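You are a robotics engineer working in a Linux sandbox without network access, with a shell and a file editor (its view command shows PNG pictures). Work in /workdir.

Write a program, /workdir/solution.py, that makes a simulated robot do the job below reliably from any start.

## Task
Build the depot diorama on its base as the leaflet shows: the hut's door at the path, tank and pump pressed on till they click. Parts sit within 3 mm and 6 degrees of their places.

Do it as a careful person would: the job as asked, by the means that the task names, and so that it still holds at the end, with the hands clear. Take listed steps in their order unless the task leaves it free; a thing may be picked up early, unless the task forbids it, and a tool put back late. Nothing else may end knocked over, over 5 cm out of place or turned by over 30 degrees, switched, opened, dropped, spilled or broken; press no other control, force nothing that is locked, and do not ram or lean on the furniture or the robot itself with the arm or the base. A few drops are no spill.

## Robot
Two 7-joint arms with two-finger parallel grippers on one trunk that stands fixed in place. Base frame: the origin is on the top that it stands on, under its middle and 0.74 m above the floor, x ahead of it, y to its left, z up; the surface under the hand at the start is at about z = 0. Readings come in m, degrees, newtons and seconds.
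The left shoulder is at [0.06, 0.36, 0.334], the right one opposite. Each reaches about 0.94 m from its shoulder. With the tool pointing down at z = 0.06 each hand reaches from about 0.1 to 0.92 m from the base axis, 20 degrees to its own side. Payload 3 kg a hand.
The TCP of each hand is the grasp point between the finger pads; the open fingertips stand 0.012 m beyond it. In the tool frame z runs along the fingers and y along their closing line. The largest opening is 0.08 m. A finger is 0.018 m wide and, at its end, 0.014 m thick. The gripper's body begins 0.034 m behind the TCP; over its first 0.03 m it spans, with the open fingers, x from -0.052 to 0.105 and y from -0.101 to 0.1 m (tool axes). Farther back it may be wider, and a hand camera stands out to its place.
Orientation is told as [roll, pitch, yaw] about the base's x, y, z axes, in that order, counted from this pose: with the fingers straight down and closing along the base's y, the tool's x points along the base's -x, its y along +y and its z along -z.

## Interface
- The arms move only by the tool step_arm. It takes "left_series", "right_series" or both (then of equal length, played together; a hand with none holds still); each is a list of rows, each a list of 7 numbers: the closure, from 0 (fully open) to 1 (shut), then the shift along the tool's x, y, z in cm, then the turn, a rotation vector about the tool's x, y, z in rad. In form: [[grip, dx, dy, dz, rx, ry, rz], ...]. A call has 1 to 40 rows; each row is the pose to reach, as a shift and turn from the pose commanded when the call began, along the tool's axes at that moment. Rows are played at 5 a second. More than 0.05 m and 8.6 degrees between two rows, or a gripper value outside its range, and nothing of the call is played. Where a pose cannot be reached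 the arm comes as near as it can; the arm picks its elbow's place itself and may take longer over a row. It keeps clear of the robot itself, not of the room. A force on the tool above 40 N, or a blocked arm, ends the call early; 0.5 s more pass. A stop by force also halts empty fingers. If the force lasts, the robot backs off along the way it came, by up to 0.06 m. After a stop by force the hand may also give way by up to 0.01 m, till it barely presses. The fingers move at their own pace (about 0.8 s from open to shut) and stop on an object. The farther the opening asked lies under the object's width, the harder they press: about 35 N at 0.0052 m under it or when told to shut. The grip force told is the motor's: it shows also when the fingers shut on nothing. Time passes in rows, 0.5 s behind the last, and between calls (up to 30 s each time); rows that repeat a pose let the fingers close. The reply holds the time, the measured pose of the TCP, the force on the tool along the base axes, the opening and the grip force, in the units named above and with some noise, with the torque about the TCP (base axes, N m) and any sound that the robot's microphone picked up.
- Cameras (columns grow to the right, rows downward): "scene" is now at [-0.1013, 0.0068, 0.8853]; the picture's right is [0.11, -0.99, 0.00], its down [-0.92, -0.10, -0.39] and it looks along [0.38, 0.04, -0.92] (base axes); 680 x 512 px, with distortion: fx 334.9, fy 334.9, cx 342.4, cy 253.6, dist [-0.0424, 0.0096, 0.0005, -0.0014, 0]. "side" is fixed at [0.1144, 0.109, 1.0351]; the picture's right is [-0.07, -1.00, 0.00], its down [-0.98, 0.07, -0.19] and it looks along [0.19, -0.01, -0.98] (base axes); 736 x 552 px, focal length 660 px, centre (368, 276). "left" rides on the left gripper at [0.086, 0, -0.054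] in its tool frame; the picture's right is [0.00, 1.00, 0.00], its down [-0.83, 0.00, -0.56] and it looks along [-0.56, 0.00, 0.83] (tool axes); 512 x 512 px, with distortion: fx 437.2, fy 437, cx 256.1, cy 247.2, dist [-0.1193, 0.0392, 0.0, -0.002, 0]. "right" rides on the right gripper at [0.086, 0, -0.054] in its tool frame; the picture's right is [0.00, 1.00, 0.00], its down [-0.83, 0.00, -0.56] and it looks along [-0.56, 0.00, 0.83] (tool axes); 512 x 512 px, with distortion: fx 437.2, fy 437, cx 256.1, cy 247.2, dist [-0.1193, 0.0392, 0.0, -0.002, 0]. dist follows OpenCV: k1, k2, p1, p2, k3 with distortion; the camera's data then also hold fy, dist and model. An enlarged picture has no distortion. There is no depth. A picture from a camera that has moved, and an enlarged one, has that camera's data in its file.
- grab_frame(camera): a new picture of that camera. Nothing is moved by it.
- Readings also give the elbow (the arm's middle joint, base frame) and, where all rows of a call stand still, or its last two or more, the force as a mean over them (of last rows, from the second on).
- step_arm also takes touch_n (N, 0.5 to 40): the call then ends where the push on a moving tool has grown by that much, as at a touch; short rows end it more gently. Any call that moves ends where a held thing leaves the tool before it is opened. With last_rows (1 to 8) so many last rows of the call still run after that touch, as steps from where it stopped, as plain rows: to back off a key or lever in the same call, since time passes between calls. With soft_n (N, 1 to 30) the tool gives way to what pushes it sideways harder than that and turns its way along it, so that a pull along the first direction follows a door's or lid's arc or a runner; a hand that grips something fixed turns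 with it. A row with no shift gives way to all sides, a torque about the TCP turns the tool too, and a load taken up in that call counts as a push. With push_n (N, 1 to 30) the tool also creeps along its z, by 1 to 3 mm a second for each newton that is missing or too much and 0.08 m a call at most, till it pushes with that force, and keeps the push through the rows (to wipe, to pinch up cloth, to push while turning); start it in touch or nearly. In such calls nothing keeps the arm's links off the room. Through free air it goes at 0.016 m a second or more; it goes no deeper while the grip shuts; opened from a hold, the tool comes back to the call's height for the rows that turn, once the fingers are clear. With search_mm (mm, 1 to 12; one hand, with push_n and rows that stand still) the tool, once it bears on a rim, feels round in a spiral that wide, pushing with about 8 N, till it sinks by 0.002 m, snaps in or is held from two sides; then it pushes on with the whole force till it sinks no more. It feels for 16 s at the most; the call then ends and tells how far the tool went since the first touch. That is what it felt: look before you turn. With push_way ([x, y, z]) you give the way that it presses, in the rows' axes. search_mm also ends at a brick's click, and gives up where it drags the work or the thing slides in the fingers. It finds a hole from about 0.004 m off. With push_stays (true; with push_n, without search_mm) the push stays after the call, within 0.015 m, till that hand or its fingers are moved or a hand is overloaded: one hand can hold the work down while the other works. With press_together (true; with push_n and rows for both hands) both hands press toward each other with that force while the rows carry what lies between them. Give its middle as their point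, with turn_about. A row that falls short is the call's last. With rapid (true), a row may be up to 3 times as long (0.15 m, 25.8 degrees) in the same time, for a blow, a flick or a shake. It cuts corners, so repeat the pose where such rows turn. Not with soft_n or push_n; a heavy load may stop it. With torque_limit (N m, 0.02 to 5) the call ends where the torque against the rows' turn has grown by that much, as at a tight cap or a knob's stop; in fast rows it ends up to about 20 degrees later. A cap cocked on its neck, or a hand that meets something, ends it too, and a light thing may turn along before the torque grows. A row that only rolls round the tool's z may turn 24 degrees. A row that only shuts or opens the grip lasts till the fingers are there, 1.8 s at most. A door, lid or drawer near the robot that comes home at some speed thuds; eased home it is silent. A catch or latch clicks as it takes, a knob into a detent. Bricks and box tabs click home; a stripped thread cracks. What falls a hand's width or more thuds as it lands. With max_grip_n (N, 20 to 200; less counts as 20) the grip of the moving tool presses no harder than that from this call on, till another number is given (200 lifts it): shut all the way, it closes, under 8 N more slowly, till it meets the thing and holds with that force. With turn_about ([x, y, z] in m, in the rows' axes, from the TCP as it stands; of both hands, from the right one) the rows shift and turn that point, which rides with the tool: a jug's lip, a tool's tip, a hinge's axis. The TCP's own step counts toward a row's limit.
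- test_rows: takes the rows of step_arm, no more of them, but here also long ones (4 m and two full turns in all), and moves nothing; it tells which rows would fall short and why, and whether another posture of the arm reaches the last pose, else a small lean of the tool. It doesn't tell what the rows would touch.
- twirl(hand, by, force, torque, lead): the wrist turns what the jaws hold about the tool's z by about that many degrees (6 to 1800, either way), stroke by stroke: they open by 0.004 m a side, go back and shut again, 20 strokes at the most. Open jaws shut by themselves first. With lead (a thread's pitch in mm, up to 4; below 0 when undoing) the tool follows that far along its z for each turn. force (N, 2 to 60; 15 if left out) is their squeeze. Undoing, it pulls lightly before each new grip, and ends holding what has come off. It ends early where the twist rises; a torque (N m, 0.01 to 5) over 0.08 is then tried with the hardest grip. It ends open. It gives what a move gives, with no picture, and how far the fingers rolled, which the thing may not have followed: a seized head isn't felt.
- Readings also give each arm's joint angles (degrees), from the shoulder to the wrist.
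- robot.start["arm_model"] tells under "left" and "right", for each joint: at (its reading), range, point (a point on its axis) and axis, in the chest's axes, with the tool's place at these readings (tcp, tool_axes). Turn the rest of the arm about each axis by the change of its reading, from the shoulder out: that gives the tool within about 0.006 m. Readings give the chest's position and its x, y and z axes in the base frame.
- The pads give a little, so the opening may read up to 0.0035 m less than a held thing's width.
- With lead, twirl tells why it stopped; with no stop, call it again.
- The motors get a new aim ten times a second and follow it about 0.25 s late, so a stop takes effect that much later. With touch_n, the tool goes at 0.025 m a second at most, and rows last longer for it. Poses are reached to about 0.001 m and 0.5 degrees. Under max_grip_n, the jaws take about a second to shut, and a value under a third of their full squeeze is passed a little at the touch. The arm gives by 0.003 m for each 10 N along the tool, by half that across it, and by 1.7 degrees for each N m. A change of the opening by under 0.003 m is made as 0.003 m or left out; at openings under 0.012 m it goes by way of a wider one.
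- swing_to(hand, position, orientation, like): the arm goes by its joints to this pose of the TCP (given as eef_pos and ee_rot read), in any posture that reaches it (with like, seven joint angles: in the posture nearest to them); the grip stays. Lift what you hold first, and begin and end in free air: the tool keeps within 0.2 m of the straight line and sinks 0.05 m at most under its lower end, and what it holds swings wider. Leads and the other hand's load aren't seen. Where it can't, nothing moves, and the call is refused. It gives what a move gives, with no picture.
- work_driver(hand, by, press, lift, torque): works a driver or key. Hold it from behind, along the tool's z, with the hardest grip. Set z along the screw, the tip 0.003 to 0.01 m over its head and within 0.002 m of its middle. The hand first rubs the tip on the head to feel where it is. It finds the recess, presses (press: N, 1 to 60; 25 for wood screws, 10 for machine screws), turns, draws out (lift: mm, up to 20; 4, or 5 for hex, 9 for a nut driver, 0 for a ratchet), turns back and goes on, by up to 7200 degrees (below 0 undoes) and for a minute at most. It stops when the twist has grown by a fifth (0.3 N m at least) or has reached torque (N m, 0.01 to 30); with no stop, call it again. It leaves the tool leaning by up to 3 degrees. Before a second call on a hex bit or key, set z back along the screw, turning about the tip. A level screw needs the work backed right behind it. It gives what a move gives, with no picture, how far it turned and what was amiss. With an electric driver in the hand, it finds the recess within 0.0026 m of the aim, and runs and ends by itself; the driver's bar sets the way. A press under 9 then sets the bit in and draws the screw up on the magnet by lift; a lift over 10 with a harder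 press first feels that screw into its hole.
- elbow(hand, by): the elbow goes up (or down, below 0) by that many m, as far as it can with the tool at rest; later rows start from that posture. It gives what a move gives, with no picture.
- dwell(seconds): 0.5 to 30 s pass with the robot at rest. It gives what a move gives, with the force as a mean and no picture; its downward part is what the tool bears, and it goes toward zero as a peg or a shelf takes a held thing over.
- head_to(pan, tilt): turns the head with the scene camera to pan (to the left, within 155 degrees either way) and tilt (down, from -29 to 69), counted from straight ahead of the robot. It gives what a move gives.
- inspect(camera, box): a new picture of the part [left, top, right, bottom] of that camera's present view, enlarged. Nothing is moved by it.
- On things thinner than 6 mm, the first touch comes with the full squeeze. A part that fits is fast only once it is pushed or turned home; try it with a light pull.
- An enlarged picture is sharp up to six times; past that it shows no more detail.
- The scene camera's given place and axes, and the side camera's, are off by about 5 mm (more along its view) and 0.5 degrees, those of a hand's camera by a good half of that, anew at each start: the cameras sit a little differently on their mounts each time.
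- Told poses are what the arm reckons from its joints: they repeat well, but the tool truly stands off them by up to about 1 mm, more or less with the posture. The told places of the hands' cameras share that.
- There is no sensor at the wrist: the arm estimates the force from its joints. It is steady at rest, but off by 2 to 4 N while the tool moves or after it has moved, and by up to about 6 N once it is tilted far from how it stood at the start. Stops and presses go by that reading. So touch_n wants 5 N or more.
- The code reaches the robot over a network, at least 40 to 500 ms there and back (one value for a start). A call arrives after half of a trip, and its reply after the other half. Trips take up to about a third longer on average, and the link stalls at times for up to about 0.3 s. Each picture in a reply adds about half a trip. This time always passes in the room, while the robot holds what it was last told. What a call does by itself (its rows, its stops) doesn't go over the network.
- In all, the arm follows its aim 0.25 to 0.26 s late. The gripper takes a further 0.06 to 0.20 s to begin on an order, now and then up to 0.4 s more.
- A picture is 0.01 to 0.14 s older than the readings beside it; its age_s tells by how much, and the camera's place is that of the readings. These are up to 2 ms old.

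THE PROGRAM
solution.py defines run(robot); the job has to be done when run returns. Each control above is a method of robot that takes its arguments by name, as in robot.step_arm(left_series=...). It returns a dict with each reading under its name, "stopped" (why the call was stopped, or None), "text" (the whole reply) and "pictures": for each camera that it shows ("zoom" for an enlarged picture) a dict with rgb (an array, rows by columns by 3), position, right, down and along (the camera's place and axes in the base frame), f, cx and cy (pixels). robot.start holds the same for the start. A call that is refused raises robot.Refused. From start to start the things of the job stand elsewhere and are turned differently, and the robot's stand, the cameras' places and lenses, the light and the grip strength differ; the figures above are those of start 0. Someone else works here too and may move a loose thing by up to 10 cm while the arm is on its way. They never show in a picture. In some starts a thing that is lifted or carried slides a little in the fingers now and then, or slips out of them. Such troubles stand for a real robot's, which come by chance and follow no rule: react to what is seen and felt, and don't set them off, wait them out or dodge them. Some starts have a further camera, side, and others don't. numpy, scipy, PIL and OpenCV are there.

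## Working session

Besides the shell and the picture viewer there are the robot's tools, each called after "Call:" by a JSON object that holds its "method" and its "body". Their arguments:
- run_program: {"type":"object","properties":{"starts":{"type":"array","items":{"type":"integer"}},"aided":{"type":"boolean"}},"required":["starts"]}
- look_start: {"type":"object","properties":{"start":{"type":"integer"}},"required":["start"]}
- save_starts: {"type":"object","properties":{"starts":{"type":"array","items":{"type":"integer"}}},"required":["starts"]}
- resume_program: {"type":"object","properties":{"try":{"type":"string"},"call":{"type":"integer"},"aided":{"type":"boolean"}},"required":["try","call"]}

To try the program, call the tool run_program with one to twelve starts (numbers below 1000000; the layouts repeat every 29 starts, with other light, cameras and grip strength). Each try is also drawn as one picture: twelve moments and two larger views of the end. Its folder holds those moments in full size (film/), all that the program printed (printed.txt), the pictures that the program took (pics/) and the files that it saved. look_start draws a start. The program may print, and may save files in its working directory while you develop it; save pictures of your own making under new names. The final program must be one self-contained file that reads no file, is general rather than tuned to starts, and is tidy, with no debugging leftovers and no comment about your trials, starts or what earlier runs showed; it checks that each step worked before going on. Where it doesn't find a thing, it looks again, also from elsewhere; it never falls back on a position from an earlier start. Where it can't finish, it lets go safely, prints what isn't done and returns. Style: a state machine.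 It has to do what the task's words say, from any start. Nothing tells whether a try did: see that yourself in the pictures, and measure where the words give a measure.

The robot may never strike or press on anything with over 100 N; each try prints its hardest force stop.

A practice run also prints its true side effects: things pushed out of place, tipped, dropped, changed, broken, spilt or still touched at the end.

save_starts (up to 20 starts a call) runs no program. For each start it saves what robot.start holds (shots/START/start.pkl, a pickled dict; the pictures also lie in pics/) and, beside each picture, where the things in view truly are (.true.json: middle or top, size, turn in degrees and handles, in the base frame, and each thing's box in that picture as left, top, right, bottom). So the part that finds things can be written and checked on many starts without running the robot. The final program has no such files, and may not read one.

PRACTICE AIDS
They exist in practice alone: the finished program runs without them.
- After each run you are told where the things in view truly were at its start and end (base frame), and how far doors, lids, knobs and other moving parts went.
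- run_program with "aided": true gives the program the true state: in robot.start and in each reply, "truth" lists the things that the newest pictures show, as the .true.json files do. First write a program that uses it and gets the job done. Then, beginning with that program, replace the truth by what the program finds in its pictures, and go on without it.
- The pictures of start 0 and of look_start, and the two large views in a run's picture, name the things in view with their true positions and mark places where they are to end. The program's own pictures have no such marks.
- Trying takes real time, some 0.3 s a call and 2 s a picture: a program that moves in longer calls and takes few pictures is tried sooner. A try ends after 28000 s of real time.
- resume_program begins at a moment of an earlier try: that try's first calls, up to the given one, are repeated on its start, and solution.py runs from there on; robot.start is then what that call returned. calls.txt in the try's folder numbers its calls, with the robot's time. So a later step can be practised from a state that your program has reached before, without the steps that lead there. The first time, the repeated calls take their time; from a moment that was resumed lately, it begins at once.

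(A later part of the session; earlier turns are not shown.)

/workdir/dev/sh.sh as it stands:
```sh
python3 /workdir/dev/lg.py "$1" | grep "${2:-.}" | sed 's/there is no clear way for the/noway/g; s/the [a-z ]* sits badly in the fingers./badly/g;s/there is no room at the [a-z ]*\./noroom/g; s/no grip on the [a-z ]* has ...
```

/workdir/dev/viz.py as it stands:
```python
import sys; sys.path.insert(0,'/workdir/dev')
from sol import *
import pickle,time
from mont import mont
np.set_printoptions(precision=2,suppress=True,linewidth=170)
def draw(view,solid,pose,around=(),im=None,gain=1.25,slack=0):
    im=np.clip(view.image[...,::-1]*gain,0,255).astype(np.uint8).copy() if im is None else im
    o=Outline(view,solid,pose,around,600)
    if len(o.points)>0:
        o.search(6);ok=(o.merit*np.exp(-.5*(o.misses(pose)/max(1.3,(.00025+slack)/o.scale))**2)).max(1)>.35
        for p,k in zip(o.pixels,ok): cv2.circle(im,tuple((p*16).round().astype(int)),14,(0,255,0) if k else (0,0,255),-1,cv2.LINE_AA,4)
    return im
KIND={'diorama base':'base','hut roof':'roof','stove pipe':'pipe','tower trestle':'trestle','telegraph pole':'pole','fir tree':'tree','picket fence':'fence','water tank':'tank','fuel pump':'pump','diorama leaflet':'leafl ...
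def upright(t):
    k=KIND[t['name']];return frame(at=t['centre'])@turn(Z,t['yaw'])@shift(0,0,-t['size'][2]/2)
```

```bash
cd /workdir; python3 dev/lg.py 30 202-205 | cut -c1-220; cat dev/fits.py; cat dev/debug.py
```

```text
[202] INSPECT call=549 t=976 cpu=156
 550 swing_to r [402.02 154.78 356.11] F[0.4 -2.9 -0.8] o17.9 dq0 
 fit#0 fitted base q=0.82 n=294 d=[-0.38 -0.56 -0.25] [-0.08 0.02 0.03]
 fit#1 fitted yard board q=0.95 n=301 d=[-0.22 -0.35 -0.13] [-0.01 0.01 0.08]
 fit#2 fitted hut board q=0.75 n=467 d=[0.48 0.26 -0.93] [-0.11 0.03 -0.36]
 fit#3 follow base q=0.80 n=512 d=[-0.35 -0.53 0.15] [-0.05 -0.01 0.04]
 fit#4 seated window wall q=0.00 n=0 d=[0. 0. 0.] [0. 0. 0.]
 fit#5 seated window wall q=0.00 n=0 d=[0. 0. 0.] [0. 0. 0.]
 552 swing_to r [494.75 -26.88 409.37] F[0.9 -2.2 0.3] o17.9 dq6 
 553 swing_to r [503.35 -212.56 460.34] F[0.7 -3.1 -0.6] o17.9 dq0 
 554 swing_to r [330.73 -458.29 547.3] F[1.8 -3.8 -0.7] o17.9 dq0 
 555 swing_to l [404.57 462.46 356.22] F[-1.2 -0.8 -0.3] o31.7 dq2 
 556 swing_to l [388.46 427.2 185.22] F[-1.2 -0.7 -1.4] o31.7 dq2 
 fit#6 fitted base q=0.63 n=152 d=[0.25 0.72 0.39] [-0.16 0.02 -0.05]
 fit#7 follow base q=0.65 n=243 d=[0.35 0.85 0.12] [-0.08 -0.02 0.04]
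 fit#8 seated window wall q=0.73 n=260 d=[-0.15 -0.07 0.5] [-0.29 0.25 -0.43]
 fit#9 seated window wall q=0.74 n=263 d=[-0.05 -0.01 0.69] [-0.35 0.19 -0.36]
 fit#10 follow base q=0.81 n=490 d=[-0.35 -0.94 -0.1] [0.09 0.01 -0.06]
 fit#11 seated end wall q=0.00 n=0 d=[0. 0. 0.] [0. 0. 0.]
 fit#12 seated end wall q=0.00 n=0 d=[0. 0. 0.] [0. 0. 0.]
 558 swing_to l [276.61 556.5 264.62] F[-0.9 -1.4 -0.9] o31.7 dq0 
 559 swing_to l [124.68 585.29 315.12] F[0. -0.6 0.3] o31.7 dq2 
 fit#13 fitted base q=0.66 n=239 d=[-1.23 -0.33 -0.14] [-0.01 0.04 -0.22]
 fit#14 fitted yard board q=0.80 n=249 d=[-2.69 -0.14 -0.61] [0.04 0.04 -0.27]
 fit#15 fitted hut board q=0.90 n=487 d=[-0.69 1.64 0.62] [0.08 -0. -0.3]
 fit#16 fitted leaflet q=0.71 n=181 d=[-0.06 -5.35 -2.26] [-0.04 -0.23 -1.23]
 fit#17 follow base q=0.68 n=415 d=[-1.29 -0.19 0.12] [-0.04 -0.02 -0.21]
 fit#18 seated end wall q=0.66 n=60 d=[0.06 -0.26 0.59] [-0.06 -0.72 0.99]
 fit#19 seated end wall q=0.68 n=60 d=[-0.05 -0.14 0.92] [-0.29 -0.84 0.95]
 fit#20 follow base q=0.76 n=494 d=[1.3 0.3 -0.19] [0.03 0.03 0.21]
 fit#21 seated end wall q=0.47 n=57 d=[-0.13 0.12 0.19] [0.25 1.24 0.78]
 fit#22 seated end wall q=0.45 n=58 d=[0.28 0.27 0.81] [-0.18 0.99 1.24]
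 561 swing_to l [305.23 521.9 275.82] F[-1.1 -0.2 -0.4] o31.7 dq2 
 562 swing_to l [391.96 327.28 204.12] F[-0.4 -0.5 -0.2] o31.7 dq2 
 fit#23 fitted base q=0.76 n=199 d=[0.5 1.11 0.09] [0.03 0. -0.15]
 fit#24 follow base q=0.77 n=342 d=[-0. -0. 0.03] [-0.02 -0.01 0.01]
 fit#25 seated end wall q=0.37 n=101 d=[-0.36 0.05 0.59] [0.13 0.05 -0.12]
 fit#26 seated end wall q=0.37 n=101 d=[-0.08 0.03 0.85] [0.17 0.16 -0.2]
 fit#27 follow base q=0.77 n=541 d=[-0.57 -1.13 -0.08] [0.02 0.01 0.15]
 fit#28 seated door wall q=0.70 n=72 d=[-0.35 -0.04 0.16] [0.85 -0.64 -2.15]
 fit#29 seated door wall q=0.67 n=67 d=[-0.27 -0.11 -0.37] [0.67 -0.52 -2.3]
 fit#30 follow base q=0.78 n=519 d=[0.13 0.1 -0.05] [-0.02 0.01 0.02]
 fit#31 seated roof q=0.87 n=207 d=[0.36 -0.21 -0.3] [0.38 0.26 -0.35]
 fit#32 seated roof q=0.87 n=210 d=[0.33 -0.14 -1.11] [0.36 0.26 -0.34]
 fit#33 follow base q=0.78 n=521 d=[-0.03 -0. 0.01] [0. 0. 0.]
 fit#34 follow roof q=0.87 n=205 d=[0.09 -0.06 0.05] [0. -0. -0.03]
 fit#35 seated pipe q=0.74 n=25 d=[0.13 0.31 0.58] [-0.15 0.2 -0.02]
 fit#36 seated pipe q=0.73 n=25 d=[0.21 0.17 0.97] [-0.08 0.23 -0.03]
 fit#37 follow base q=0.78 n=521 d=[-0. 0. -0.] [0. -0. -0.]
 fit#38 seated trestle q=0.74 n=196 d=[-0.14 -0.14 -0.81] [0.06 -0.32 0.15]
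 fit#39 seated trestle q=0.75 n=194 d=[-0.22 0.28 0.08] [-0.11 -0.29 0.11]
 fit#40 follow base q=0.78 n=516 d=[0.02 0. -0.04] [-0.01 0.01 -0.01]
 fit#41 follow trestle q=0.74 n=202 d=[-0.05 0.09 -0.05] [-0. -0.01 0.12]
 fit#42 seated tank q=0.80 n=153 d=[0.35 0.33 0.11] [-0.17 0.35 -0.09]
 fit#43 seated tank q=0.80 n=153 d=[0.36 0.27 -0.07] [-0.15 0.31 -0.07]
 fit#44 follow base q=0.78 n=514 d=[-0. -0. -0.] [0. 0. 0.]
 fit#45 seated pump q=0.75 n=87 d=[-0.06 0.07 0.07] [-0.23 -0.06 -0.04]
 fit#46 seated pump q=0.75 n=87 d=[-0.07 0.09 1.84] [-0.24 -0.07 -0.04]
 fit#47 follow base q=0.78 n=515 d=[-0. 0. -0.] [-0. -0. -0.]
 fit#48 seated tree q=0.70 n=76 d=[-0.27 0.01 0.1] [-0.14 -0.12 0.2]
 fit#49 seated tree q=0.72 n=75 d=[-0.25 -0.06 0.01] [-0.18 -0.09 0.22]
 fit#50 follow base q=0.78 n=516 d=[0. 0. 0.] [-0. 0. 0.]
 fit#51 seated pole q=0.80 n=95 d=[0.01 0.18 0.26] [0.04 -0.13 -0.48]
 fit#52 seated pole q=0.81 n=96 d=[0.08 0.09 0.17] [-0.07 -0.32 -0.48]
 fit#53 follow base q=0.77 n=516 d=[-0. -0. 0.] [-0. -0. -0.]
 fit#54 seated fence q=0.78 n=111 d=[-0.21 0.07 0.12] [1.09 -0.8 0.05]
 fit#55 seated fence q=0.78 n=112 d=[-0.16 0. 0.29] [1.29 -0.57 0.04]
 fit#56 follow base q=0.77 n=522 d=[0.01 -0.02 0.02] [0. 0. 0.]
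 fit#57 seated fence q=0.78 n=120 d=[-0.22 0.42 0.43] [1.46 -1. -0.15]
 fit#58 seated fence q=0.76 n=123 d=[-0.09 0.17 1.62] [1.23 -0.96 -0.15]
[203] CHOOSE call=563 t=1001 cpu=161
[204] INSPECT call=563 t=1001 cpu=161
[205] FINISH call=563 t=1001 cpu=161
 564 swing_to l [415.35 392.07 360.54] F[0.2 -1. -1.2] o31.7 dq1 
 565 swing_to l [331.75 459.25 548.01] F[-0.4 -1.7 -1.4] o31.7 dq1 
!! Not done: end wall.

"""python3 dev/fits.py RUN n:k[:view] ... -> /tmp/o.png overlays of logged fits"""
from viz import *
import glob
def rundir(r): return glob.glob(f'/workdir/runs/*{r}')[-1] if 'start' in r else sorted(glob.glob(f'/workdir/runs/*_start{r}'))[-1]
def load_fit(r,n,k):
    f=undump(f'{rundir(r)}/state/{int(n):03d}_fits.pkl')[int(k)]
    for v,e in zip(f['views'],f['eyes']): v.camera.correction=inverse(v.told)@e
    return f
def load_state(r,n): return undump(f'{rundir(r)}/state/{int(n):03d}.pkl')[1]
if __name__=='__main__':
    ims=[];r=sys.argv[1]
    for a in sys.argv[2:]:
        if ':' not in a: r=a;continue
        n,k,*v=a.split(':');f=load_fit(r,n,k);ims.append(draw(f['views'][int(v[0]) if v else 0],f['solid'],f['pose'],f['around'],slack=f['k'].get('slack',0)))
    mont(ims,'/tmp/o.png',min(len(ims),3 if len(ims)!=4 else 4),380 if len(ims)==4 else 500)
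# ---- practice-only layer
import pickle,time,os,sys,traceback
import warnings
np.set_printoptions(precision=2,suppress=True,linewidth=200)
DBG=dict(n=0,calls=0,log=None,b=None)
def log(*a):
    print(*a,file=DBG['log'],flush=True)
def print(*a,_p=print,**k):
    _p(*a,**k)
    if DBG['log'] and not k: log('!!',*a)
    if DBG['log'] and sys.exc_info()[1] is not None and not isinstance(sys.exc_info()[1],Trouble): log(traceback.format_exc())
def show(P):
  with warnings.catch_warnings():
    warnings.simplefilter('ignore')
    return f"{(P[:3,3]*1000).round(2)} rpy{Rotation.from_matrix(P[:3,:3]).as_euler('xyz',degrees=True).round(2)}"
def twist(P):
    v=to_twist(P);return f"{(v[:3]*1000).round(2)}mm {np.degrees(v[3:]).round(2)}deg"
NAMES={id(s):k for k,s in list(LOOKS.items())+list(SOLIDS.items())}
def solid_of(k): return SOLIDS[k]
def step_of(i): return STEPS[i]
_red=Solid.__reduce_ex__
Solid.__reduce_ex__=lambda s,p:(solid_of,(NAMES[id(s)],)) if id(s) in NAMES else (Solid,(s.pieces,s.spacing/MM))
Step.__reduce_ex__=lambda s,p:(step_of,(STEPS.index(s),))
class Pick(pickle.Pickler):
    def persistent_id(self,o):
        if o is DBG['b'].rig.robot: return 'robot'
        if callable(o) and globals().get(getattr(o,'__name__',''))is o and getattr(o,'__module__',None)==Solid.__module__: return o.__name__
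class Unpick(pickle.Unpickler):
    def persistent_load(self,k): return DBG.get('robot') if k=='robot' else globals()[k]
def dump(o,name): Pick(open(name,'wb')).dump(o)
def undump(name): return Unpick(open(name,'rb')).load()
View.__getstate__=lambda v:{**v.__dict__,'image':None,'rgb':cv2.imencode('.png',v.rgb)[1]}
def _set(v,d): v.__dict__.update(d);v.rgb=cv2.imdecode(v.rgb,1);v.balance(d.get('used',np.ones(3)))
View.__setstate__=_set
_bal=View.balance
def bal(v,g): v.used=g;_bal(v,g)
View.balance=bal
_fit=fit_pose
def fit_pose(solid,start,views,around,reach,prior,anchor=None,**k):
    f=_fit(solid,start,views,around,reach,prior,anchor,**k);who=sys._getframe(1).f_code.co_name
    if who=='measure': who=sys._getframe(2).f_code.co_name
    if DBG['log'] and (who!='search' or f.quality>.5):
        d=offset_from(f.pose,start,solid.centre)
        log(f"    fit#{len(DBG['fits'])} {who} {NAMES.get(id(solid),'fingers')} q={f.quality:.2f} n={f.points} d={(d[:3]*1000).round(2)} {np.degrees(d[3:]).round(2)}")
        DBG['fits'].append(dict(solid=solid,start=start,views=views,eyes=[v.pose for v in views],around=around,reach=reach,prior=prior,anchor=anchor,k=k,pose=f.pose))
    return f
_call=Rig.call
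def call(self,control,**a):
    DBG['calls']+=1
    try: r=_call(self,control,**a)
    except Trouble as t: log('  REFUSED',control,t,np.round(a.get('like',0)),self.readings.get(a.get('hand','')+'_joint angles'));raise
    h=a.get('hand') or ('left' if 'left_series' in a else 'right' if 'right_series' in a else None)
    extra={k:v for k,v in r.items() if not k.startswith(('left_','right_','chest','head','left joints','right joints','taken','stopped in')) and k not in('clock','text','pictures','truth','stopped')}
    o={k:v for k,v in a.items() if k not in('left_series','right_series','position','orientation','like','hand','push_way')}
    s=f"  {DBG['calls']} {control} {o if o else ''}"
    if h:
        s+=f" {h[0]} {(self.tool(h)[:3,3]*1000).round(2)} F{self.force(h).round(1)} o{self.opening(h)*1000:.1f}"
        if 'like' in a: s+=f" dq{np.abs(np.subtract(a['like'],r[h+'_joint angles'])).max():.0f}"
        else: s+=f" rows{len(a[h+'_series'])} T{np.array(r[h+'_torque']).round(2)}"
    log(s,(r.get('stopped') or '').split('; the commanded')[0].replace('the force on the tool changed by as much as was asked','touch'),extra or '');return r
Rig.call=call
_adv=Builder.advance
def advance(self):
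    n=DBG['n']=DBG['n']+1;DBG['fits']=[];dump((DBG['calls'],self),f'state/{n:03d}.pkl')
    log(f"[{n}] {self.state.name} {self.part.kind if self.part else ''} call={DBG['calls']} t={self.rig.readings['clock']:.0f} cpu={time.process_time():.0f}")
    was=self.state;held=self.in_hand if was in(State.WITNESS,State.VERIFY) else None
    try: s=_adv(self)
    finally:
        if DBG['fits']: dump(DBG['fits'],f'state/{n:03d}_fits.pkl')
    m=self.move
    if was in(State.PLAN,State.CARRY) and m: log(f"    move {m.purpose} {m.hand} cost {m.cost:.1f} lean {angle_between(m.take.tool[:3,2],-Z):.0f}/{angle_between(m.leave.tool[:3,2],-Z):.0f} w{m.grip.width*1000:.1f} open{m.take.opening*1000:.0f} grip {show(m.grip.pose)}")
    if was in(State.RELEASE,State.CHECK) and self.part.local is not None: log('    on seat',twist(inverse(self.support.pose@self.step.seat)@self.part.pose),(np.array(self.step.misfit(inverse(self.support.pose)@self.part.pose))*[1000,1000,1]).round(1),self.felt_home)
    if was in(State.WITNESS,State.VERIFY) and self.crew.loads[self.hand]: log('    witness',twist(self.in_hand@inverse(held)),'foot',((self.in_hand-held)[:3,3]*1000).round(1))
    if was is State.INSERT: log(f'    shortfall {self.shortfall()*1000:.1f}')
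    return s
Builder.advance=advance
def start(robot,resume=None):
    os.makedirs('state',exist_ok=True);DBG['log']=open('log.txt','w');DBG['robot']=robot
    if resume:
        DBG['calls'],b=undump(resume);b.rig.readings.update({k:v for k,v in robot.start.items() if k!='pictures'})
    else: b=Builder(robot)
    DBG['b']=b;return b
def run(robot):
    b=start(robot)
    try: b.run()
    except Exception: log(traceback.format_exc());print(traceback.format_exc()[-600:])
```

```bash
cd /workdir/dev; rm -f /tmp/o.png; python3 fits.py 30 202:21 202:25 202:18
```

```text
(no output)
```

View /tmp/o.png

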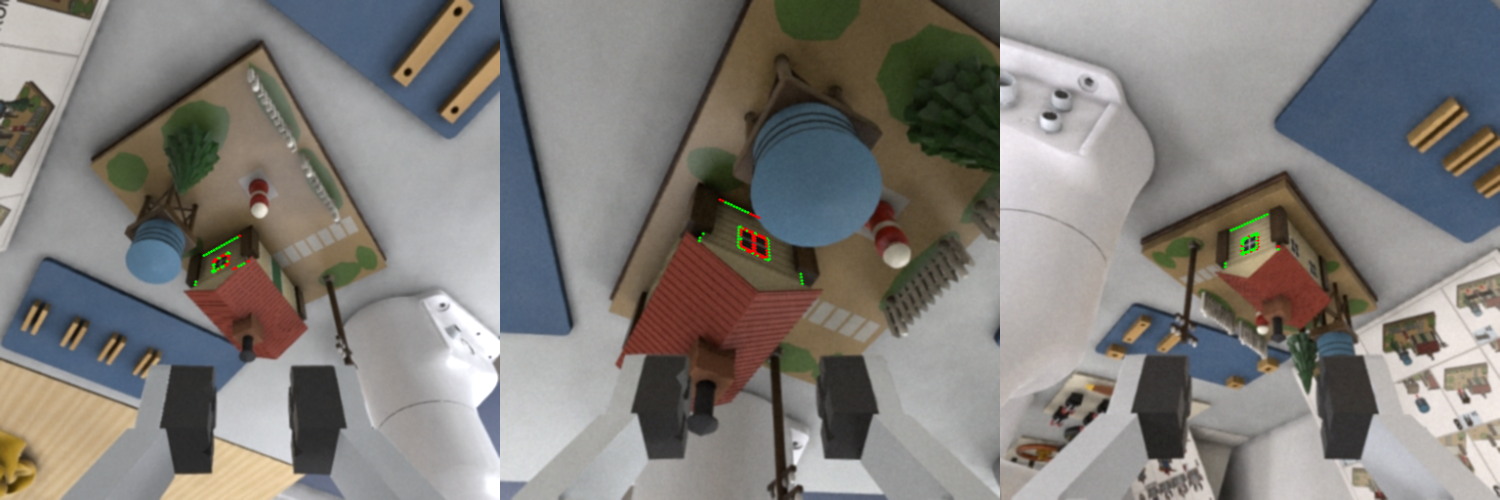

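```bash
cd /workdir; cat src/k_crew.py
```

```text
# ------------------------------------------------- going about and looking

# How a part may have slid between the pads, in the tool's frame.
SLIDES = [shift(x=x * MM, z=z * MM) @ turn(Y, angle)
          for x, z, angle in ((0, 0, 0), (0, 6, 0), (-6, 0, 0), (6, 0, 0), (0, 2, -8), (0, 2, 8))]
SWIVELS = [shift(x=x * MM, z=z * MM) @ turn(Y, angle) for angle in sorted(range(-84, 85, 12), key=abs)
           for x, z in ((0, 0), (0, 12), (-9, 5), (9, 5))]


def held_leeway(tool, centre, shifts, turns):
    """The information matrix of a held part known to so many mm and degrees along the tool's axes."""
    back = tool[:3, :3].T
    slopes = np.block([[back, back @ np.cross(centre - tool[:3, 3], np.eye(3)).T], [np.zeros((3, 3)), back]])
    return slopes.T @ np.diag(1 / np.r_[np.multiply(shifts, MM), np.radians(turns)] ** 2) @ slopes


def padded(points, margin):
    return (points[:, None] + block(*[(-margin, margin)] * 3)).reshape(-1, 3)


def cheapest(choices, count):
    return sorted(choices, key=lambda choice: choice[0])[:count]


class NoWay(Trouble):
    """An arm finds no clear way to a posture."""


class Crew:
    """The arms and cameras at work in the room."""

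    def __init__(self, rig, room):
        self.rig, self.room = rig, room
        self.loads = dict.fromkeys(HANDS, ())
        self.uncalibrated = set(HANDS)

    def skin(self, hand):
        """Points on a hand and on what it holds, in the tool's frame."""
        held = [apply(self.loads[hand][1], self.loads[hand][0].skin)] if self.loads[hand] else []
        return np.vstack([hand_skin(self.rig.opening(hand), self.rig.opening(hand)), *held])

    def space(self, hand):
        rival = other(hand)
        obstacles = Obstacles(self.room, more=[apply(self.rig.tool(rival), self.skin(rival))])
        return Space(self.rig, hand, obstacles, self.rig.posture(rival))

    def swing(self, hand, goal):
        """Takes an arm to a posture by a way that is clear. Out of and into tight places it goes slowly."""
        rig, tool = self.rig, self.rig.arms[hand].tool
        if np.abs(rig.posture(hand) - goal).max() < 0.03:
            return
        space, load, start = self.space(hand), load_balls(rig.opening(hand), *self.loads[hand]), rig.posture(hand)
        first, last = (space.roomier(end, load, self.skin(hand)) for end in (start, goal))
        if first is not start:
            self.creep(hand, tool(first))
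        self.cruise(hand, last, space, load)
        if last is not goal:
            self.creep(hand, tool(goal))

    def creep(self, hand, goal):
        stopped = self.rig.glide(hand, [goal], pace=0.005, touch_n=12)
        if stopped:
            raise Trouble(stopped)

    def cruise(self, hand, goal, space, load):
        """Swings an arm to a posture; by another way where the arm won't go along."""
        rig, longest = self.rig, 1.0
        for attempt in range(5):
            route = space.route(rig.posture(hand), goal, load, 0.03 * attempt)
            if route is not None:
                if all(rig.swing(hand, leg) for a, b in zip(route, route[1:]) for leg in space.legs(a, b, longest)):
                    return
                longest *= 0.7
        if np.any(np.greater(gap(rig.tool(hand), space.arm.tool(goal)), (0.015, 3))):
            raise NoWay(f'there is no clear way for the {hand} arm', gravity=2)

    def parked(self, hand):
        return np.abs(self.rig.posture(hand) - PARK[hand]).max() < 0.3

    def park(self, hand):
        """Takes an arm out of the way; where the other one bars that, it goes first."""
        if not self.parked(hand):
            try:
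                self.swing(hand, PARK[hand])
            except NoWay:
                if self.loads[other(hand)]:
                    raise
                self.swing(other(hand), PARK[other(hand)])
                self.swing(hand, PARK[hand])

    def travel(self, hand, goal):
        """Takes an arm to a posture; the other one first gets out of the way, unless it holds something."""
        if not self.loads[other(hand)]:
            self.park(other(hand))
        self.swing(hand, goal)

    def ease(self, hand, goal, away, within=0.35 * MM):
        """Brings the tool exactly to a pose. Its joints stick in tiny moves, so it backs away for each correction."""
        for _ in range(3):
            stopped = self.rig.glide(hand, [shift(*away * 4 * MM) @ goal] * 2 + [goal], pace=0.012, touch_n=9)
            if stopped:
                raise Trouble(f'the {hand} hand was stopped on its way')
            miss = offset_from(goal, self.rig.tool(hand), np.zeros(3))
            if np.linalg.norm(np.cross(miss[:3], away)) < within and np.linalg.norm(miss[3:]) < within / 0.06:
                return
        if np.any(np.greater(gap(self.rig.tool(hand), goal), (2.5 * MM, 2))):
            raise Trouble(f'the {hand} hand falls short')

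    def holds(self, hand):
        return self.rig.opening(hand) > 1.5 * MM

    def let_go(self, hand, opening):
        self.rig.set_jaws(hand, min(self.rig.opening(hand) + 4 * MM, opening), opening)
        self.loads[hand] = ()
        self.rig.glide(hand, [self.rig.tool(hand) @ shift(z=-BACK_OFF)], pace=0.008)

    def set_down(self, hand):
        """Lowers what a hand holds till it touches, and lets go of it there."""
        if self.loads[hand]:
            tool = self.rig.tool(hand)
            self.rig.glide(hand, [shift(z=-tool[2, 3]) @ tool], pace=0.004, touch_n=6)
            self.let_go(hand, self.rig.opening(hand) + 0.012)

    def calibrate(self, hand, view):
        """Finds how a hand's camera sits, from the empty fingers in its view."""
        (fingers, tool), palm = self.rig.hand_bodies(hand)
        view = copy.copy(view)
        view.screens = []
        fit = fit_pose(fingers, tool, [view], [palm], 7 * MM, leeway(3, 3, 0.3, 0.3))
        if fit.quality > 0.45:
            view.camera.learn(view, fingers, fit, tool, leeway(0.3, 0.3, 2, 2))
            self.uncalibrated.remove(hand)

    def scan(self, name, points=None):
        """Takes a picture and brings the room up to date by it."""
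        view = self.rig.view(name, points)
        gain = colour_gain(view, self.room.bodies())
        if gain is not None:
            view.camera.gain = gain
            view.balance(gain)
        if name in self.uncalibrated and not self.loads[name]:
            self.calibrate(name, view)
        self.room.review(view)
        self.room.search(view, self.room.missing())
        return view

    def stations(self, hand, point, stances, fault):
        """(cost, hand, posture) of places from which a hand's camera sees a point.

        stances lists (distance, tilt of the tool, cost); fault tells the cost of an eye's place.
        """
        rival, found = other(hand), []
        space = self.space(hand) if self.loads[rival] else Space(self.rig, hand, Obstacles(self.room), PARK[rival])
        load, now = load_balls(self.rig.opening(hand), *self.loads[hand]), self.rig.posture(hand)
        for (distance, tilt, cost), yaw in itertools.product(stances, range(0, 360, 30)):
            tool = turn(Z, yaw) @ frame(DOWN) @ turn(Y, tilt)
            camera = tool @ self.rig.mount[hand]
            place = shift(*point - apply(camera, distance * Z))
            postures, costs = space.postures(place @ tool, load)
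            behind_mast = place[0, 3] < 0.06 and abs(place[1, 3]) < abs(space.arm.shoulder[1])
            if len(postures) and not behind_mast:
                costs += 0.35 * np.linalg.norm((postures - now) * JOINT_EFFORT, axis=1) + (not self.parked(rival))
                found.append((costs.min() + cost + fault((place @ camera)[:3, 3]), hand, postures[costs.argmin()]))
        return found

    def look(self, point, distance, fault=lambda eye: 0):
        """Brings the handiest camera near a point and scans what it shows; fault tells the cost of an eye's place."""
        stances = [(distance + farther, tilt, 12 * farther + abs(tilt - 10) / 60)
                   for farther in (0, 0.08, 0.2) for tilt in (-15, 0, 17, 34)]
        choices = [choice for hand in HANDS if not self.loads[other(hand)]
                   for choice in self.stations(hand, point, stances, fault)]
        for _, hand, posture in cheapest(choices, 11)[::5]:
            with contextlib.suppress(NoWay):
                self.travel(hand, posture)
                return self.scan(hand)
        raise Trouble('no camera gets near', gravity=2)

    def look_at(self, thing, distance):
        """Looks from where a thing shows well."""
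        def fault(eye):
            return 9 - 6 * (shown_share(*body, eye, around) + min(broadside(*body, eye), 0.5))

        body, around = (thing.solid, thing.pose), self.room.bodies(thing) + [(MAST, np.eye(4))]
        return self.look(thing.centre, distance, fault)

    def look_round(self, part, place):
        """Looks for a part at a place from three sides, for it may lean on something there."""
        def fault(eye):
            hidden = trace(around, eye, unit(points - eye))[1] < np.linalg.norm(points - eye, axis=1)
            return 8 * hidden.mean() + sum(max(50 - angle_between(eye - place, v.eye - place), 0) / 8 for v in views)

        views, points, around = [], place + lathe([(0.015, 0), (0.015, 0.015)], sides=8), self.room.bodies()
        while len(views) < 3 and not part.seen:
            views.append(self.look(place, 0.22 + part.solid.radius, fault))
        if not part.seen:
            self.room.puzzle_out(part, views, place)

    def side_views(self, holder, part):
        """Another camera's view of a held part, lined up by the fingers that hold it, if such a view can be had."""
        def fault(eye):
            shown = shown_share(part.solid, part.pose, eye, around + [fingers]), shown_share(*fingers, eye, around)
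            across = abs(unit(eye - part.centre) @ tool[:3, 1])
            return 12 - 6 * sum(shown) + 10 * max(0.65 - across, 0) if min(shown) > 0.1 else np.inf

        rig, hand, tool = self.rig, other(holder), self.rig.tool(holder)
        fingers, palm = rig.hand_bodies(holder)
        arm = Balls(rig.balls(holder)[~HAND_BALLS], BALL_SIZE[~HAND_BALLS] + 0.008)
        around = self.room.bodies(part) + [palm, (arm, np.eye(4)), (MAST, np.eye(4))]
        stances = [(distance, tilt, 2 * distance) for distance in (0.36, 0.5, 0.65, 0.8) for tilt in (-15, -26, -36)]
        choices = self.stations(hand, (part.centre + tool[:3, 3]) / 2, stances, fault)
        points = np.vstack([apply(part.pose, part.solid.outer), apply(tool, [-0.02 * Z])])
        for cost, camera, posture in cheapest(choices, 2) + [(fault(rig.frames['scene'].eye), 'scene', PARK[hand])]:
            if cost == np.inf:
                continue
            try:
                self.swing(hand, posture)
            except Trouble:
                continue
            view = rig.view(camera, padded(points, 0.015), closely=True)
            fit = fit_pose(*fingers, [view], self.room.bodies() + [palm], 0.012, leeway(4, 4, 0.2, 0.2), slack=0.3 * MM)
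            if fit.quality > 0.35:
                view.told = tool @ inverse(fit.pose) @ view.told
                view.screens += [fingers, palm]
                return [view]
        return []

    def overview(self):
        """Scans the table from above, with the arms out of the way; yields each view."""
        for hand in sorted(HANDS, key=lambda h: -self.rig.tool(h)[2, 3]):
            self.park(hand)
        yield self.scan('scene')
        head = self.rig.frames['scene']
        middle = (self.room.base.centre if self.room.base.local is not None else head.on_level(head.size / 2, 0))[1]
        for x, y in itertools.product((0.18, 0.5), (middle - 0.28, middle + 0.17)):
            yield self.scan('scene', slab(x, y, 0.4, 0.5, 0, 0))
        for hand in HANDS:
            yield self.scan(hand)

    def comb(self, thing):
        """Looks over the table from near by, outward from where a thing is likeliest; yields each spot when done."""
        room, studied = self.room, []
        board = room.named('hut board' if thing.kind in WALLS + ('roof',) else 'yard board')
        likeliest = next((t.centre for t in (thing, board, room.base) if t.local is not None), TABLE_MIDDLE)[:2]
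        spots = likeliest + lattice((-0.6, -1.2), (0.61, 1.21), 0.2).reshape(-1, 2)
        spots = spots[(np.abs(spots[:, 0] - 0.32) < 0.38) & (room.beyond(thing, spots) < 0.05)]
        fallen = thing.kind not in FIXTURES and thing.haunt is not None
        for spot in sorted(spots, key=lambda s: np.linalg.norm(s - likeliest)):
            with contextlib.suppress(Trouble):
                view = self.look(np.r_[spot, 0.02], 0.36)
                for place in room.traces(thing, view) if fallen else ():
                    fresh = all(np.linalg.norm(place - earlier) > 0.04 for earlier in studied)
                    if fresh and not thing.seen and np.linalg.norm(place[:2] - likeliest) < 0.3:
                        studied.append(place)
                        self.look_round(thing, place)
            yield spot

    def sharpen(self, thing):
        """Makes sure that a thing has been seen from near by."""
        while not thing.found:
            self.find(thing.host if thing.seen else thing)
        if thing.blur > SHARP:
            sighted = thing.local
            self.look_at(thing, 0.23 + 0.85 * thing.solid.radius)
            if thing.local is sighted and thing.seen and not thing.known:
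                self.room.refute(thing)
            if not thing.found:
                raise Trouble(f'the {thing.kind} is not where it was seen', gravity=0.5)

    def find(self, thing):
        """Searches till a thing is found: where it is likeliest, from above, then all over the table."""
        near = self.comb(thing)
        views = itertools.chain(itertools.islice(near, 1), self.overview(), near)
        while not thing.seen:
            if next(views, None) is None:
                raise Trouble(f'the {thing.kind} is nowhere to be seen', gravity=8)
```

```bash
cd /workdir; for s in 29 30 34 35 36 42 44; do echo == $s; W=520 sh dev/sh.sh $s '!\['; done
```

```text
== 29
[59] t=299 LOCATE: r5.9/25/30 ![62]close on the pipe. r6.3/17/38 ![66]noroom r5.6/6/23 OFFER[74] l2.6/81/7 W[78][-9.8 0.5 -6.1] W[81][0.2 0.2 -0.6] sf-0.9  [0.5 -0.1 0.1] 
[187] t=946 FINISH: ![187]!! The diorama is built.
== 30
[59] t=295 LOCATE: l4.5/19/67 W[65][-13.6 0.5 8.3] sf-2.7 VERIFY[70] W[70][2.2 -0.1 -6.2] ![72]the pipe does not sit right.  [0. 0. 0.] unfelt l5.1/0/5 W[80][-1.5 -0.4 1.8] REST[83] l3.5/3/38 OFFER[90] r2.3/51/7 W[96][-0.4 -0.1 0.1] sf-1.0  [0.4 -0.2 0.2] 
[205] t=1001 FINISH: ![205]end wall.
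== 34
[105] t=501 LOCATE: r13.4/17/38 ![108]close on the pump. r9.5/17/38 OFFER[116] l5.6/76/30 W[122][-0.2 0.4 -0.7] sf0.1  [0.3 -0.2 0.5] 
[144] t=708 LOCATE: l0.3/0/0 ![146]moved l0.3/0/0 W[154][-1.7 -0.3 0.1] sf0.1  [0.2 0. 0.6] 
[190] t=911 FINISH: ![190]!! The diorama is built.
== 35
[82] t=375 LOCATE: r0.8/8/7 ![85]the trestle did not come up. ![88]the trestle has slipped out. l0.9/8/8 sf-0.9  [0.3 -0.8 0.1] 
[112] t=519 LOCATE: l5.8/35/31 ![115]close on the pump. r10.5/17/38 W[123][-0.2 -0. -0.1] OFFER[126] l4.3/52/8 W[132][0.1 -0. 0.1] sf-0.5  [0.2 0.2 0.3] 
[194] t=985 FINISH: ![194]!! The diorama is built.
== 36
[105] t=571 LOCATE: l4.9/9/38 W[111][0.9 0. -0.8] OFFER[114] r4.5/68/22 ![116]noroom W[120][0.9 0.1 0.2] OFFER[123] r3.1/50/7 W[129][0.1 -0. -0.3] sf-0.6  [0.2 0.2 0.3] 
[190] t=973 FINISH: ![190]!! The diorama is built.
== 42
[59] t=284 LOCATE: r2.6/1/0 REST[65] r6.5/25/60 ![68]noroom r9.9/26/60 W[76][-0.1 -7.2 3.6] sf-1.9 VERIFY[81] W[81][-0.1 -0.3 -0.]  [0.2 -0.1 0.3] unfelt
[175] t=873 FINISH: ![175]!! The diorama is built.
== 44
[59] t=357 LOCATE: r4.9/33/52 W[63][-1.5 -5.4 0.9] W[66][3.4 -8.6 0.4] S sf8.1 VERIFY[71] ![71]the pipe is not in its seat. W[71][-8.9 2. 1.7] W[75][-0.2 -0.1 -0.1] sf-0.3  [0.2 0.1 1.5] 
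[178] t=965 FINISH: ![178]!! The diorama is built.
```

```bash
cd /workdir; python3 dev/lg.py 29 60-66 | grep -v 'fitted \(base\|yard\|hut\|leaf\|fence\|tree\|trestle\|tank\|pole\|roof\|pump\)' | cut -c1-200; echo; python3 dev/lg.py 34 106-112 | grep -v 'fitted \(base\|yard\|hut\|leaf\|fence\|tree\|trestle\|tank\|pole\|roof\|pipe\)' | cut -c1-200; echo; python3 dev/lg.py 35 113-119 | grep -v 'fitted \(base\|yard\|hut\|leaf\|fence\|tree\|trestle\|tank\|pole\|roof\|pipe\)' | cut -c1-200
```

```text
[60] PLAN pipe call=166 t=306 cpu=42
 move offer right cost 5.9 lean 25/30 w10.1 open22 grip [-6.12 -0. 10.52] rpy[-0. 75. -0.]
[61] REACH pipe call=166 t=306 cpu=49
 167 step_arm r [480.85 -190.84 167.53] F[-2.4 1.7 -0.7] o21.9 rows2 T[-0.27 -0.14 -0.04] 
 168 swing_to r [493.05 -197.4 166.23] F[-3.4 -1. -1.9] o21.9 dq4 
 169 swing_to r [514.58 -208.2 174.58] F[-3.2 0.3 -2.2] o21.9 dq2 
 170 swing_to r [514.78 -207.9 74.28] F[-3.5 0.9 -1.] o21.9 dq1 
 fit#3 fitted pipe q=0.67 n=108 d=[5.3 -0.09 -1.21] [2.48 9.56 2.94]
 fit#4 fitted pipe q=0.37 n=81 d=[-4.24 2.98 -4.47] [-0.53 2.06 -6.89]
[62] GRASP pipe call=171 t=323 cpu=50
 172 step_arm r [516.65 -202.53 59.19] F[-2.4 0.6 -0.6] o21.9 rows3 T[0.02 -0.5 0.02] 
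 173 step_arm {'touch_n': 7} r [506.04 -188.42 20.6] F[-1.4 -0.4 -1.] o21.9 rows9 T[0.12 -0.34 -0.07] stopped in row 9 (right hand): touch 
 174 step_arm r [506.64 -188.52 22.4] F[-1.6 0.3 2.9] o0.0 rows3 T[0.07 -0.3 -0.06] 
 175 step_arm r [506.55 -188.52 22.6] F[-3.2 1. -2.1] o22.1 rows2 T[0.1 -0.42 -0.13] 
!! Could not grip it and lift it: the fingers did not close on the pipe.
[63] RECOVER pipe call=175 t=333 cpu=50
 176 step_arm {'touch_n': 25} r [520.55 -207.72 73.] F[-2.4 0.7 -0.5] o22.1 rows12 T[-0.02 -0.04 -0.2] 
[64] LOCATE pipe call=176 t=336 cpu=50
 177 swing_to r [499.45 -213.73 117.3] F[-2. 0.3 -1.2] o22.1 dq0 
 178 swing_to r [516.57 -217.89 287.77] F[-1.9 -0.1 -0.3] o22.1 dq2 
 fit#8 fitted pipe q=0.75 n=51 d=[1.15 -1.52 8.09] [-0.34 -1.61 4.06]
 fit#9 fitted pipe q=0.67 n=40 d=[1.28 -0.72 4.36] [-0.34 -1.63 4.09]
 fit#10 fitted pipe q=0.62 n=40 d=[0.57 -0.81 7.53] [-0.09 -0.06 -2.71]
 fit#11 fitted pipe q=0.79 n=45 d=[-0.13 -1.22 10.66] [-0.34 -1.16 -3.08]
 fit#12 fitted pipe q=0.60 n=48 d=[-5.94 2.7 0.16] [0.04 0.09 -5.05]
 fit#13 fitted pipe q=0.59 n=40 d=[-3.93 1.9 1.91] [-1.8 -1.22 -5.31]
 fit#14 fitted pipe q=0.45 n=50 d=[-7.11 0.82 0.23] [-0.03 -0.1 3.07]
 fit#15 fitted pipe q=0.63 n=40 d=[-8.3 2.97 2.66] [-0.01 -0.45 -10.21]
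 fit#16 fitted pipe q=0.32 n=33 d=[1.45 -1.74 -0.1] [0.3 0.08 5.09]
 fit#17 fitted pipe q=0.48 n=34 d=[-1.49 2.68 -7.82] [-1.46 0.56 2.51]
 fit#18 fitted pipe q=0.36 n=41 d=[2.16 1.23 -0.57] [0.04 0.67 6.55]
 fit#19 fitted pipe q=0.77 n=46 d=[10.6 -1.92 2.51] [-0.78 -1.65 7.09]
 fit#20 fitted pipe q=0.39 n=41 d=[2.92 -0.35 -0.64] [-0.1 1.11 0.66]
 fit#21 fitted pipe q=0.76 n=44 d=[10.53 -3.28 2.41] [0.23 -1.69 1.94]
[65] PLAN pipe call=179 t=341 cpu=52
 move offer right cost 6.3 lean 17/38 w10.1 open27 grip [2.77 -0. 9.85] rpy[-0. -67.5 0.]
[66] REACH pipe call=179 t=341 cpu=59
 180 step_arm r [516.85 -218.6 287.6] F[-1.7 -0.3 0.1] o26.9 rows2 T[-0.1 -0.09 0.] 
 181 swing_to r [516.52 -192.65 178.7] F[-0.4 0.2 -3.1] o26.9 dq3 
 182 swing_to r [516.52 -192.65 79.4] F[-1.8 1. -2.2] o26.9 dq0 
 fit#0 fitted pipe q=0.70 n=104 d=[-2.57 1.68 -1.24] [2.73 3.51 7.8]
 fit#1 fitted pipe q=0.54 n=115 d=[-0.97 1.09 -4.33] [1.64 9.23 7.54]
!! Could not go to the part and check that it is still there: there is no room at the pipe.

[106] PLAN pump call=299 t=506 cpu=95
 move offer right cost 13.4 lean 17/38 w17.6 open50 grip [-11.78 0. 15.38] rpy[180. 82.5 180.]
[107] REACH pump call=299 t=506 cpu=111
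 300 step_arm r [276.79 150.83 182.71] F[1.9 1.2 -0.4] o49.8 rows2 T[-0.03 0.33 -0.11] 
 301 swing_to r [281.1 167.09 85.69] F[1.2 1.7 -0.8] o49.8 dq1 
 fit#1 fitted pump q=0.73 n=188 d=[-0.09 -0.19 0.03] [0.72 -0. 1.05]
 fit#2 fitted pump q=0.39 n=151 d=[-0.88 -1.06 0.13] [1.35 -0.88 -2.07]
[108] GRASP pump call=302 t=526 cpu=112
 303 step_arm r [280.46 161.1 68.96] F[2.6 1.9 0.1] o49.8 rows3 T[-0.05 0.27 0.02] 
 304 step_arm {'touch_n': 7} r [278.36 149. 29.26] F[2.5 2.9 -0.4] o49.8 rows9 T[-0.16 0.23 0.02] 
 305 step_arm r [277.36 154.3 38.26] F[1. 1.8 1.6] o0.0 rows3 T[-0.06 0.2 -0.19] stopped in row 3 (right hand): the held thing left the tool 
 306 step_arm r [277.36 154.1 38.06] F[1.5 2.3 0.] o49.3 rows2 T[-0.06 0.19 -0.23] 
!! Could not grip it and lift it: the fingers did not close on the pump.
[109] RECOVER pump call=306 t=535 cpu=112
 307 step_arm {'touch_n': 25} r [281.06 165.8 86.66] F[2.9 1.1 -1.1] o49.3 rows10 T[-0.05 0.17 -0.28] 
[110] LOCATE pump call=307 t=537 cpu=113
 308 swing_to r [244.47 155.06 286.65] F[1.4 1.9 0.] o49.3 dq2 
 fit#17 fitted pump q=0.71 n=99 d=[-0.5 -0.27 0.07] [0.48 -0.48 0.65]
 fit#18 fitted pump q=0.43 n=88 d=[-2.05 -1.41 0.94] [-1.14 1.36 1.28]
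 fit#19 fitted pump q=0.72 n=97 d=[-1.09 0.27 0.09] [0.46 -0.46 5.59]
 fit#20 fitted pump q=0.43 n=83 d=[-2.68 -0.91 1.13] [-1.13 1.73 5.69]
 fit#21 fitted pump q=0.42 n=66 d=[-2.94 -1.07 7.66] [-0.28 0.25 1.43]
 fit#22 fitted pump q=0.33 n=76 d=[-3.79 -1.9 7.78] [-2.15 2.71 -2.85]
 fit#23 fitted pump q=0.41 n=68 d=[-2.31 -0.22 7.91] [-0.2 0.11 7.84]
 fit#24 fitted pump q=0.35 n=71 d=[-3.7 -0.26 7.77] [-2.04 2.98 -1.]
 fit#25 fitted pump q=0.17 n=90 d=[-0.17 -2.44 0.18] [0.48 -0.08 -3.63]
 fit#26 fitted pump q=0.21 n=86 d=[-4.34 1.52 8.12] [-1.32 0.31 0.79]
[111] PLAN pump call=309 t=540 cpu=115
 move offer right cost 9.5 lean 17/38 w18.1 open31 grip [11.41 -0. 15.28] rpy[-180. -82.5 -180.]
[112] REACH pump call=309 t=540 cpu=127
 310 step_arm r [244.68 155.37 287.28] F[1.3 2.4 0.5] o31.2 rows2 T[-0.01 0.12 0.05] 
 311 swing_to r [262.26 162.74 235.04] F[3.6 -0.3 0.6] o31.2 dq0 
 312 swing_to r [282.22 172.4 186.5] F[3.1 2. -0.8] o31.2 dq1 
 313 swing_to r [282.21 172.9 86.71] F[0.1 0.9 0.1] o31.2 dq1 
 fit#1 fitted pump q=0.84 n=203 d=[2.24 -0.45 -0.37] [-0.14 0.05 0.28]
 fit#2 fitted pump q=0.28 n=253 d=[1.76 -0.05 0.44] [0.08 0.64 -4.09]

[113] PLAN pump call=309 t=519 cpu=85
 move rest left cost 5.8 lean 35/31 w18.5 open27 grip [-13.01 -0. 38.17] rpy[-180. 60. -180.]
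[114] REACH pump call=309 t=519 cpu=110
 310 step_arm l [429.87 386.43 171.05] F[-1.3 -0.9 0.9] o26.2 rows2 T[0.07 0.02 0.04] 
 311 swing_to l [398.81 297.58 183.04] F[-2. 0.4 0.6] o26.2 dq0 
 312 swing_to l [358.75 228.34 200.85] F[-0.6 -0.5 0.4] o26.2 dq0 
 313 swing_to l [313.28 170.34 221.47] F[-0.5 -0.5 -0.1] o26.2 dq0 
 314 swing_to l [263.13 119.85 239.79] F[-0.5 0.3 -0.5] o26.2 dq2 
 315 swing_to l [262.93 119.85 79.69] F[0.2 -1.2 0.1] o26.2 dq1 
 fit#1 fitted pump q=0.82 n=188 d=[3.78 0.79 -0.1] [-1.58 -0.39 -1.18]
 fit#2 fitted pump q=0.33 n=188 d=[3.68 1.66 0.12] [-3.06 -0.1 -1.61]
[115] GRASP pump call=316 t=555 cpu=111
 317 step_arm l [269.95 131.1 63.63] F[-0.4 -0.7 0.7] o26.2 rows3 T[0. -0.14 -0.01] 
 318 step_arm {'touch_n': 7} l [279.96 151.9 30.83] F[-2. -1.8 0.7] o26.2 rows9 T[0.12 -0.28 -0.1] 
 319 step_arm l [279.36 148.39 35.63] F[-0.8 -1.5 2.3] o0.0 rows3 T[0.09 -0.12 -0.19] stopped in row 3 (left hand): the held thing left the tool 
 320 step_arm l [279.36 148.69 35.33] F[-0.6 -0.6 -0.3] o26.9 rows2 T[0.07 -0.16 -0.19] 
!! Could not grip it and lift it: the fingers did not close on the pump.
[116] RECOVER pump call=320 t=563 cpu=111
 321 step_arm {'touch_n': 25} l [265.86 121.49 79.13] F[0.1 0.3 -0.9] o26.9 rows11 T[0.1 0.03 -0.22] 
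[117] LOCATE pump call=321 t=566 cpu=111
 322 swing_to l [265.66 122.29 179.03] F[-0.3 -2.1 -0.7] o26.9 dq1 
 323 swing_to l [324.41 131.3 212.41] F[-0.7 -0.3 0.] o26.9 dq1 
 324 swing_to l [401.33 165.38 263.23] F[-1.2 0. -0.1] o26.9 dq1 
 fit#16 fitted pump q=0.82 n=75 d=[0.93 0.48 -0.1] [-0.16 -0.23 -0.88]
 fit#17 fitted pump q=0.30 n=95 d=[1.21 1.59 0.13] [-2.14 -1.35 -4.4]
 fit#18 fitted pump q=0.82 n=76 d=[-0.51 -0.03 -0.17] [-0.15 -0.21 -5.84]
 fit#19 fitted pump q=0.31 n=98 d=[-0.17 1. 0.16] [-2.11 -1.49 -9.11]
 fit#20 fitted pump q=0.26 n=96 d=[6.05 0.47 8.17] [-0.85 0.19 1.79]
[118] PLAN pump call=325 t=573 cpu=114
 move offer right cost 10.5 lean 17/38 w17.6 open43 grip [-11.47 0. 15.22] rpy[180. 82.5 180.]
[119] REACH pump call=325 t=573 cpu=122
 326 step_arm r [331.62 -458.88 547.4] F[0. 2.3 1.9] o42.3 rows2 T[-0.29 -0.12 0.1] 
 327 swing_to l [431.85 335.11 395.55] F[-1.9 -0.8 -0.6] o26.9 dq2 
 328 swing_to l [331.13 458.68 548.46] F[-0.9 -0.2 0.6] o26.9 dq1 
 329 swing_to r [459.26 -337.23 447.14] F[-1.7 1.4 0.4] o42.3 dq0 
 330 swing_to r [496.61 -155.02 347.69] F[-0.7 0.6 1.] o42.3 dq1 
 331 swing_to r [427.25 27.23 258.35] F[0. 0.8 0.5] o42.3 dq8 
 332 swing_to r [274.06 151.81 185.76] F[0.6 0.3 1.1] o42.3 dq1 
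 333 swing_to r [274.06 151.41 85.86] F[0.3 0.8 -1.1] o42.3 dq2 
 fit#1 fitted pump q=0.81 n=160 d=[-1.79 0.1 -0.] [-1.7 -0.84 -0.24]
 fit#2 fitted pump q=0.44 n=144 d=[-2.46 1.11 0.07] [-2.22 -1.4 3.74]
```

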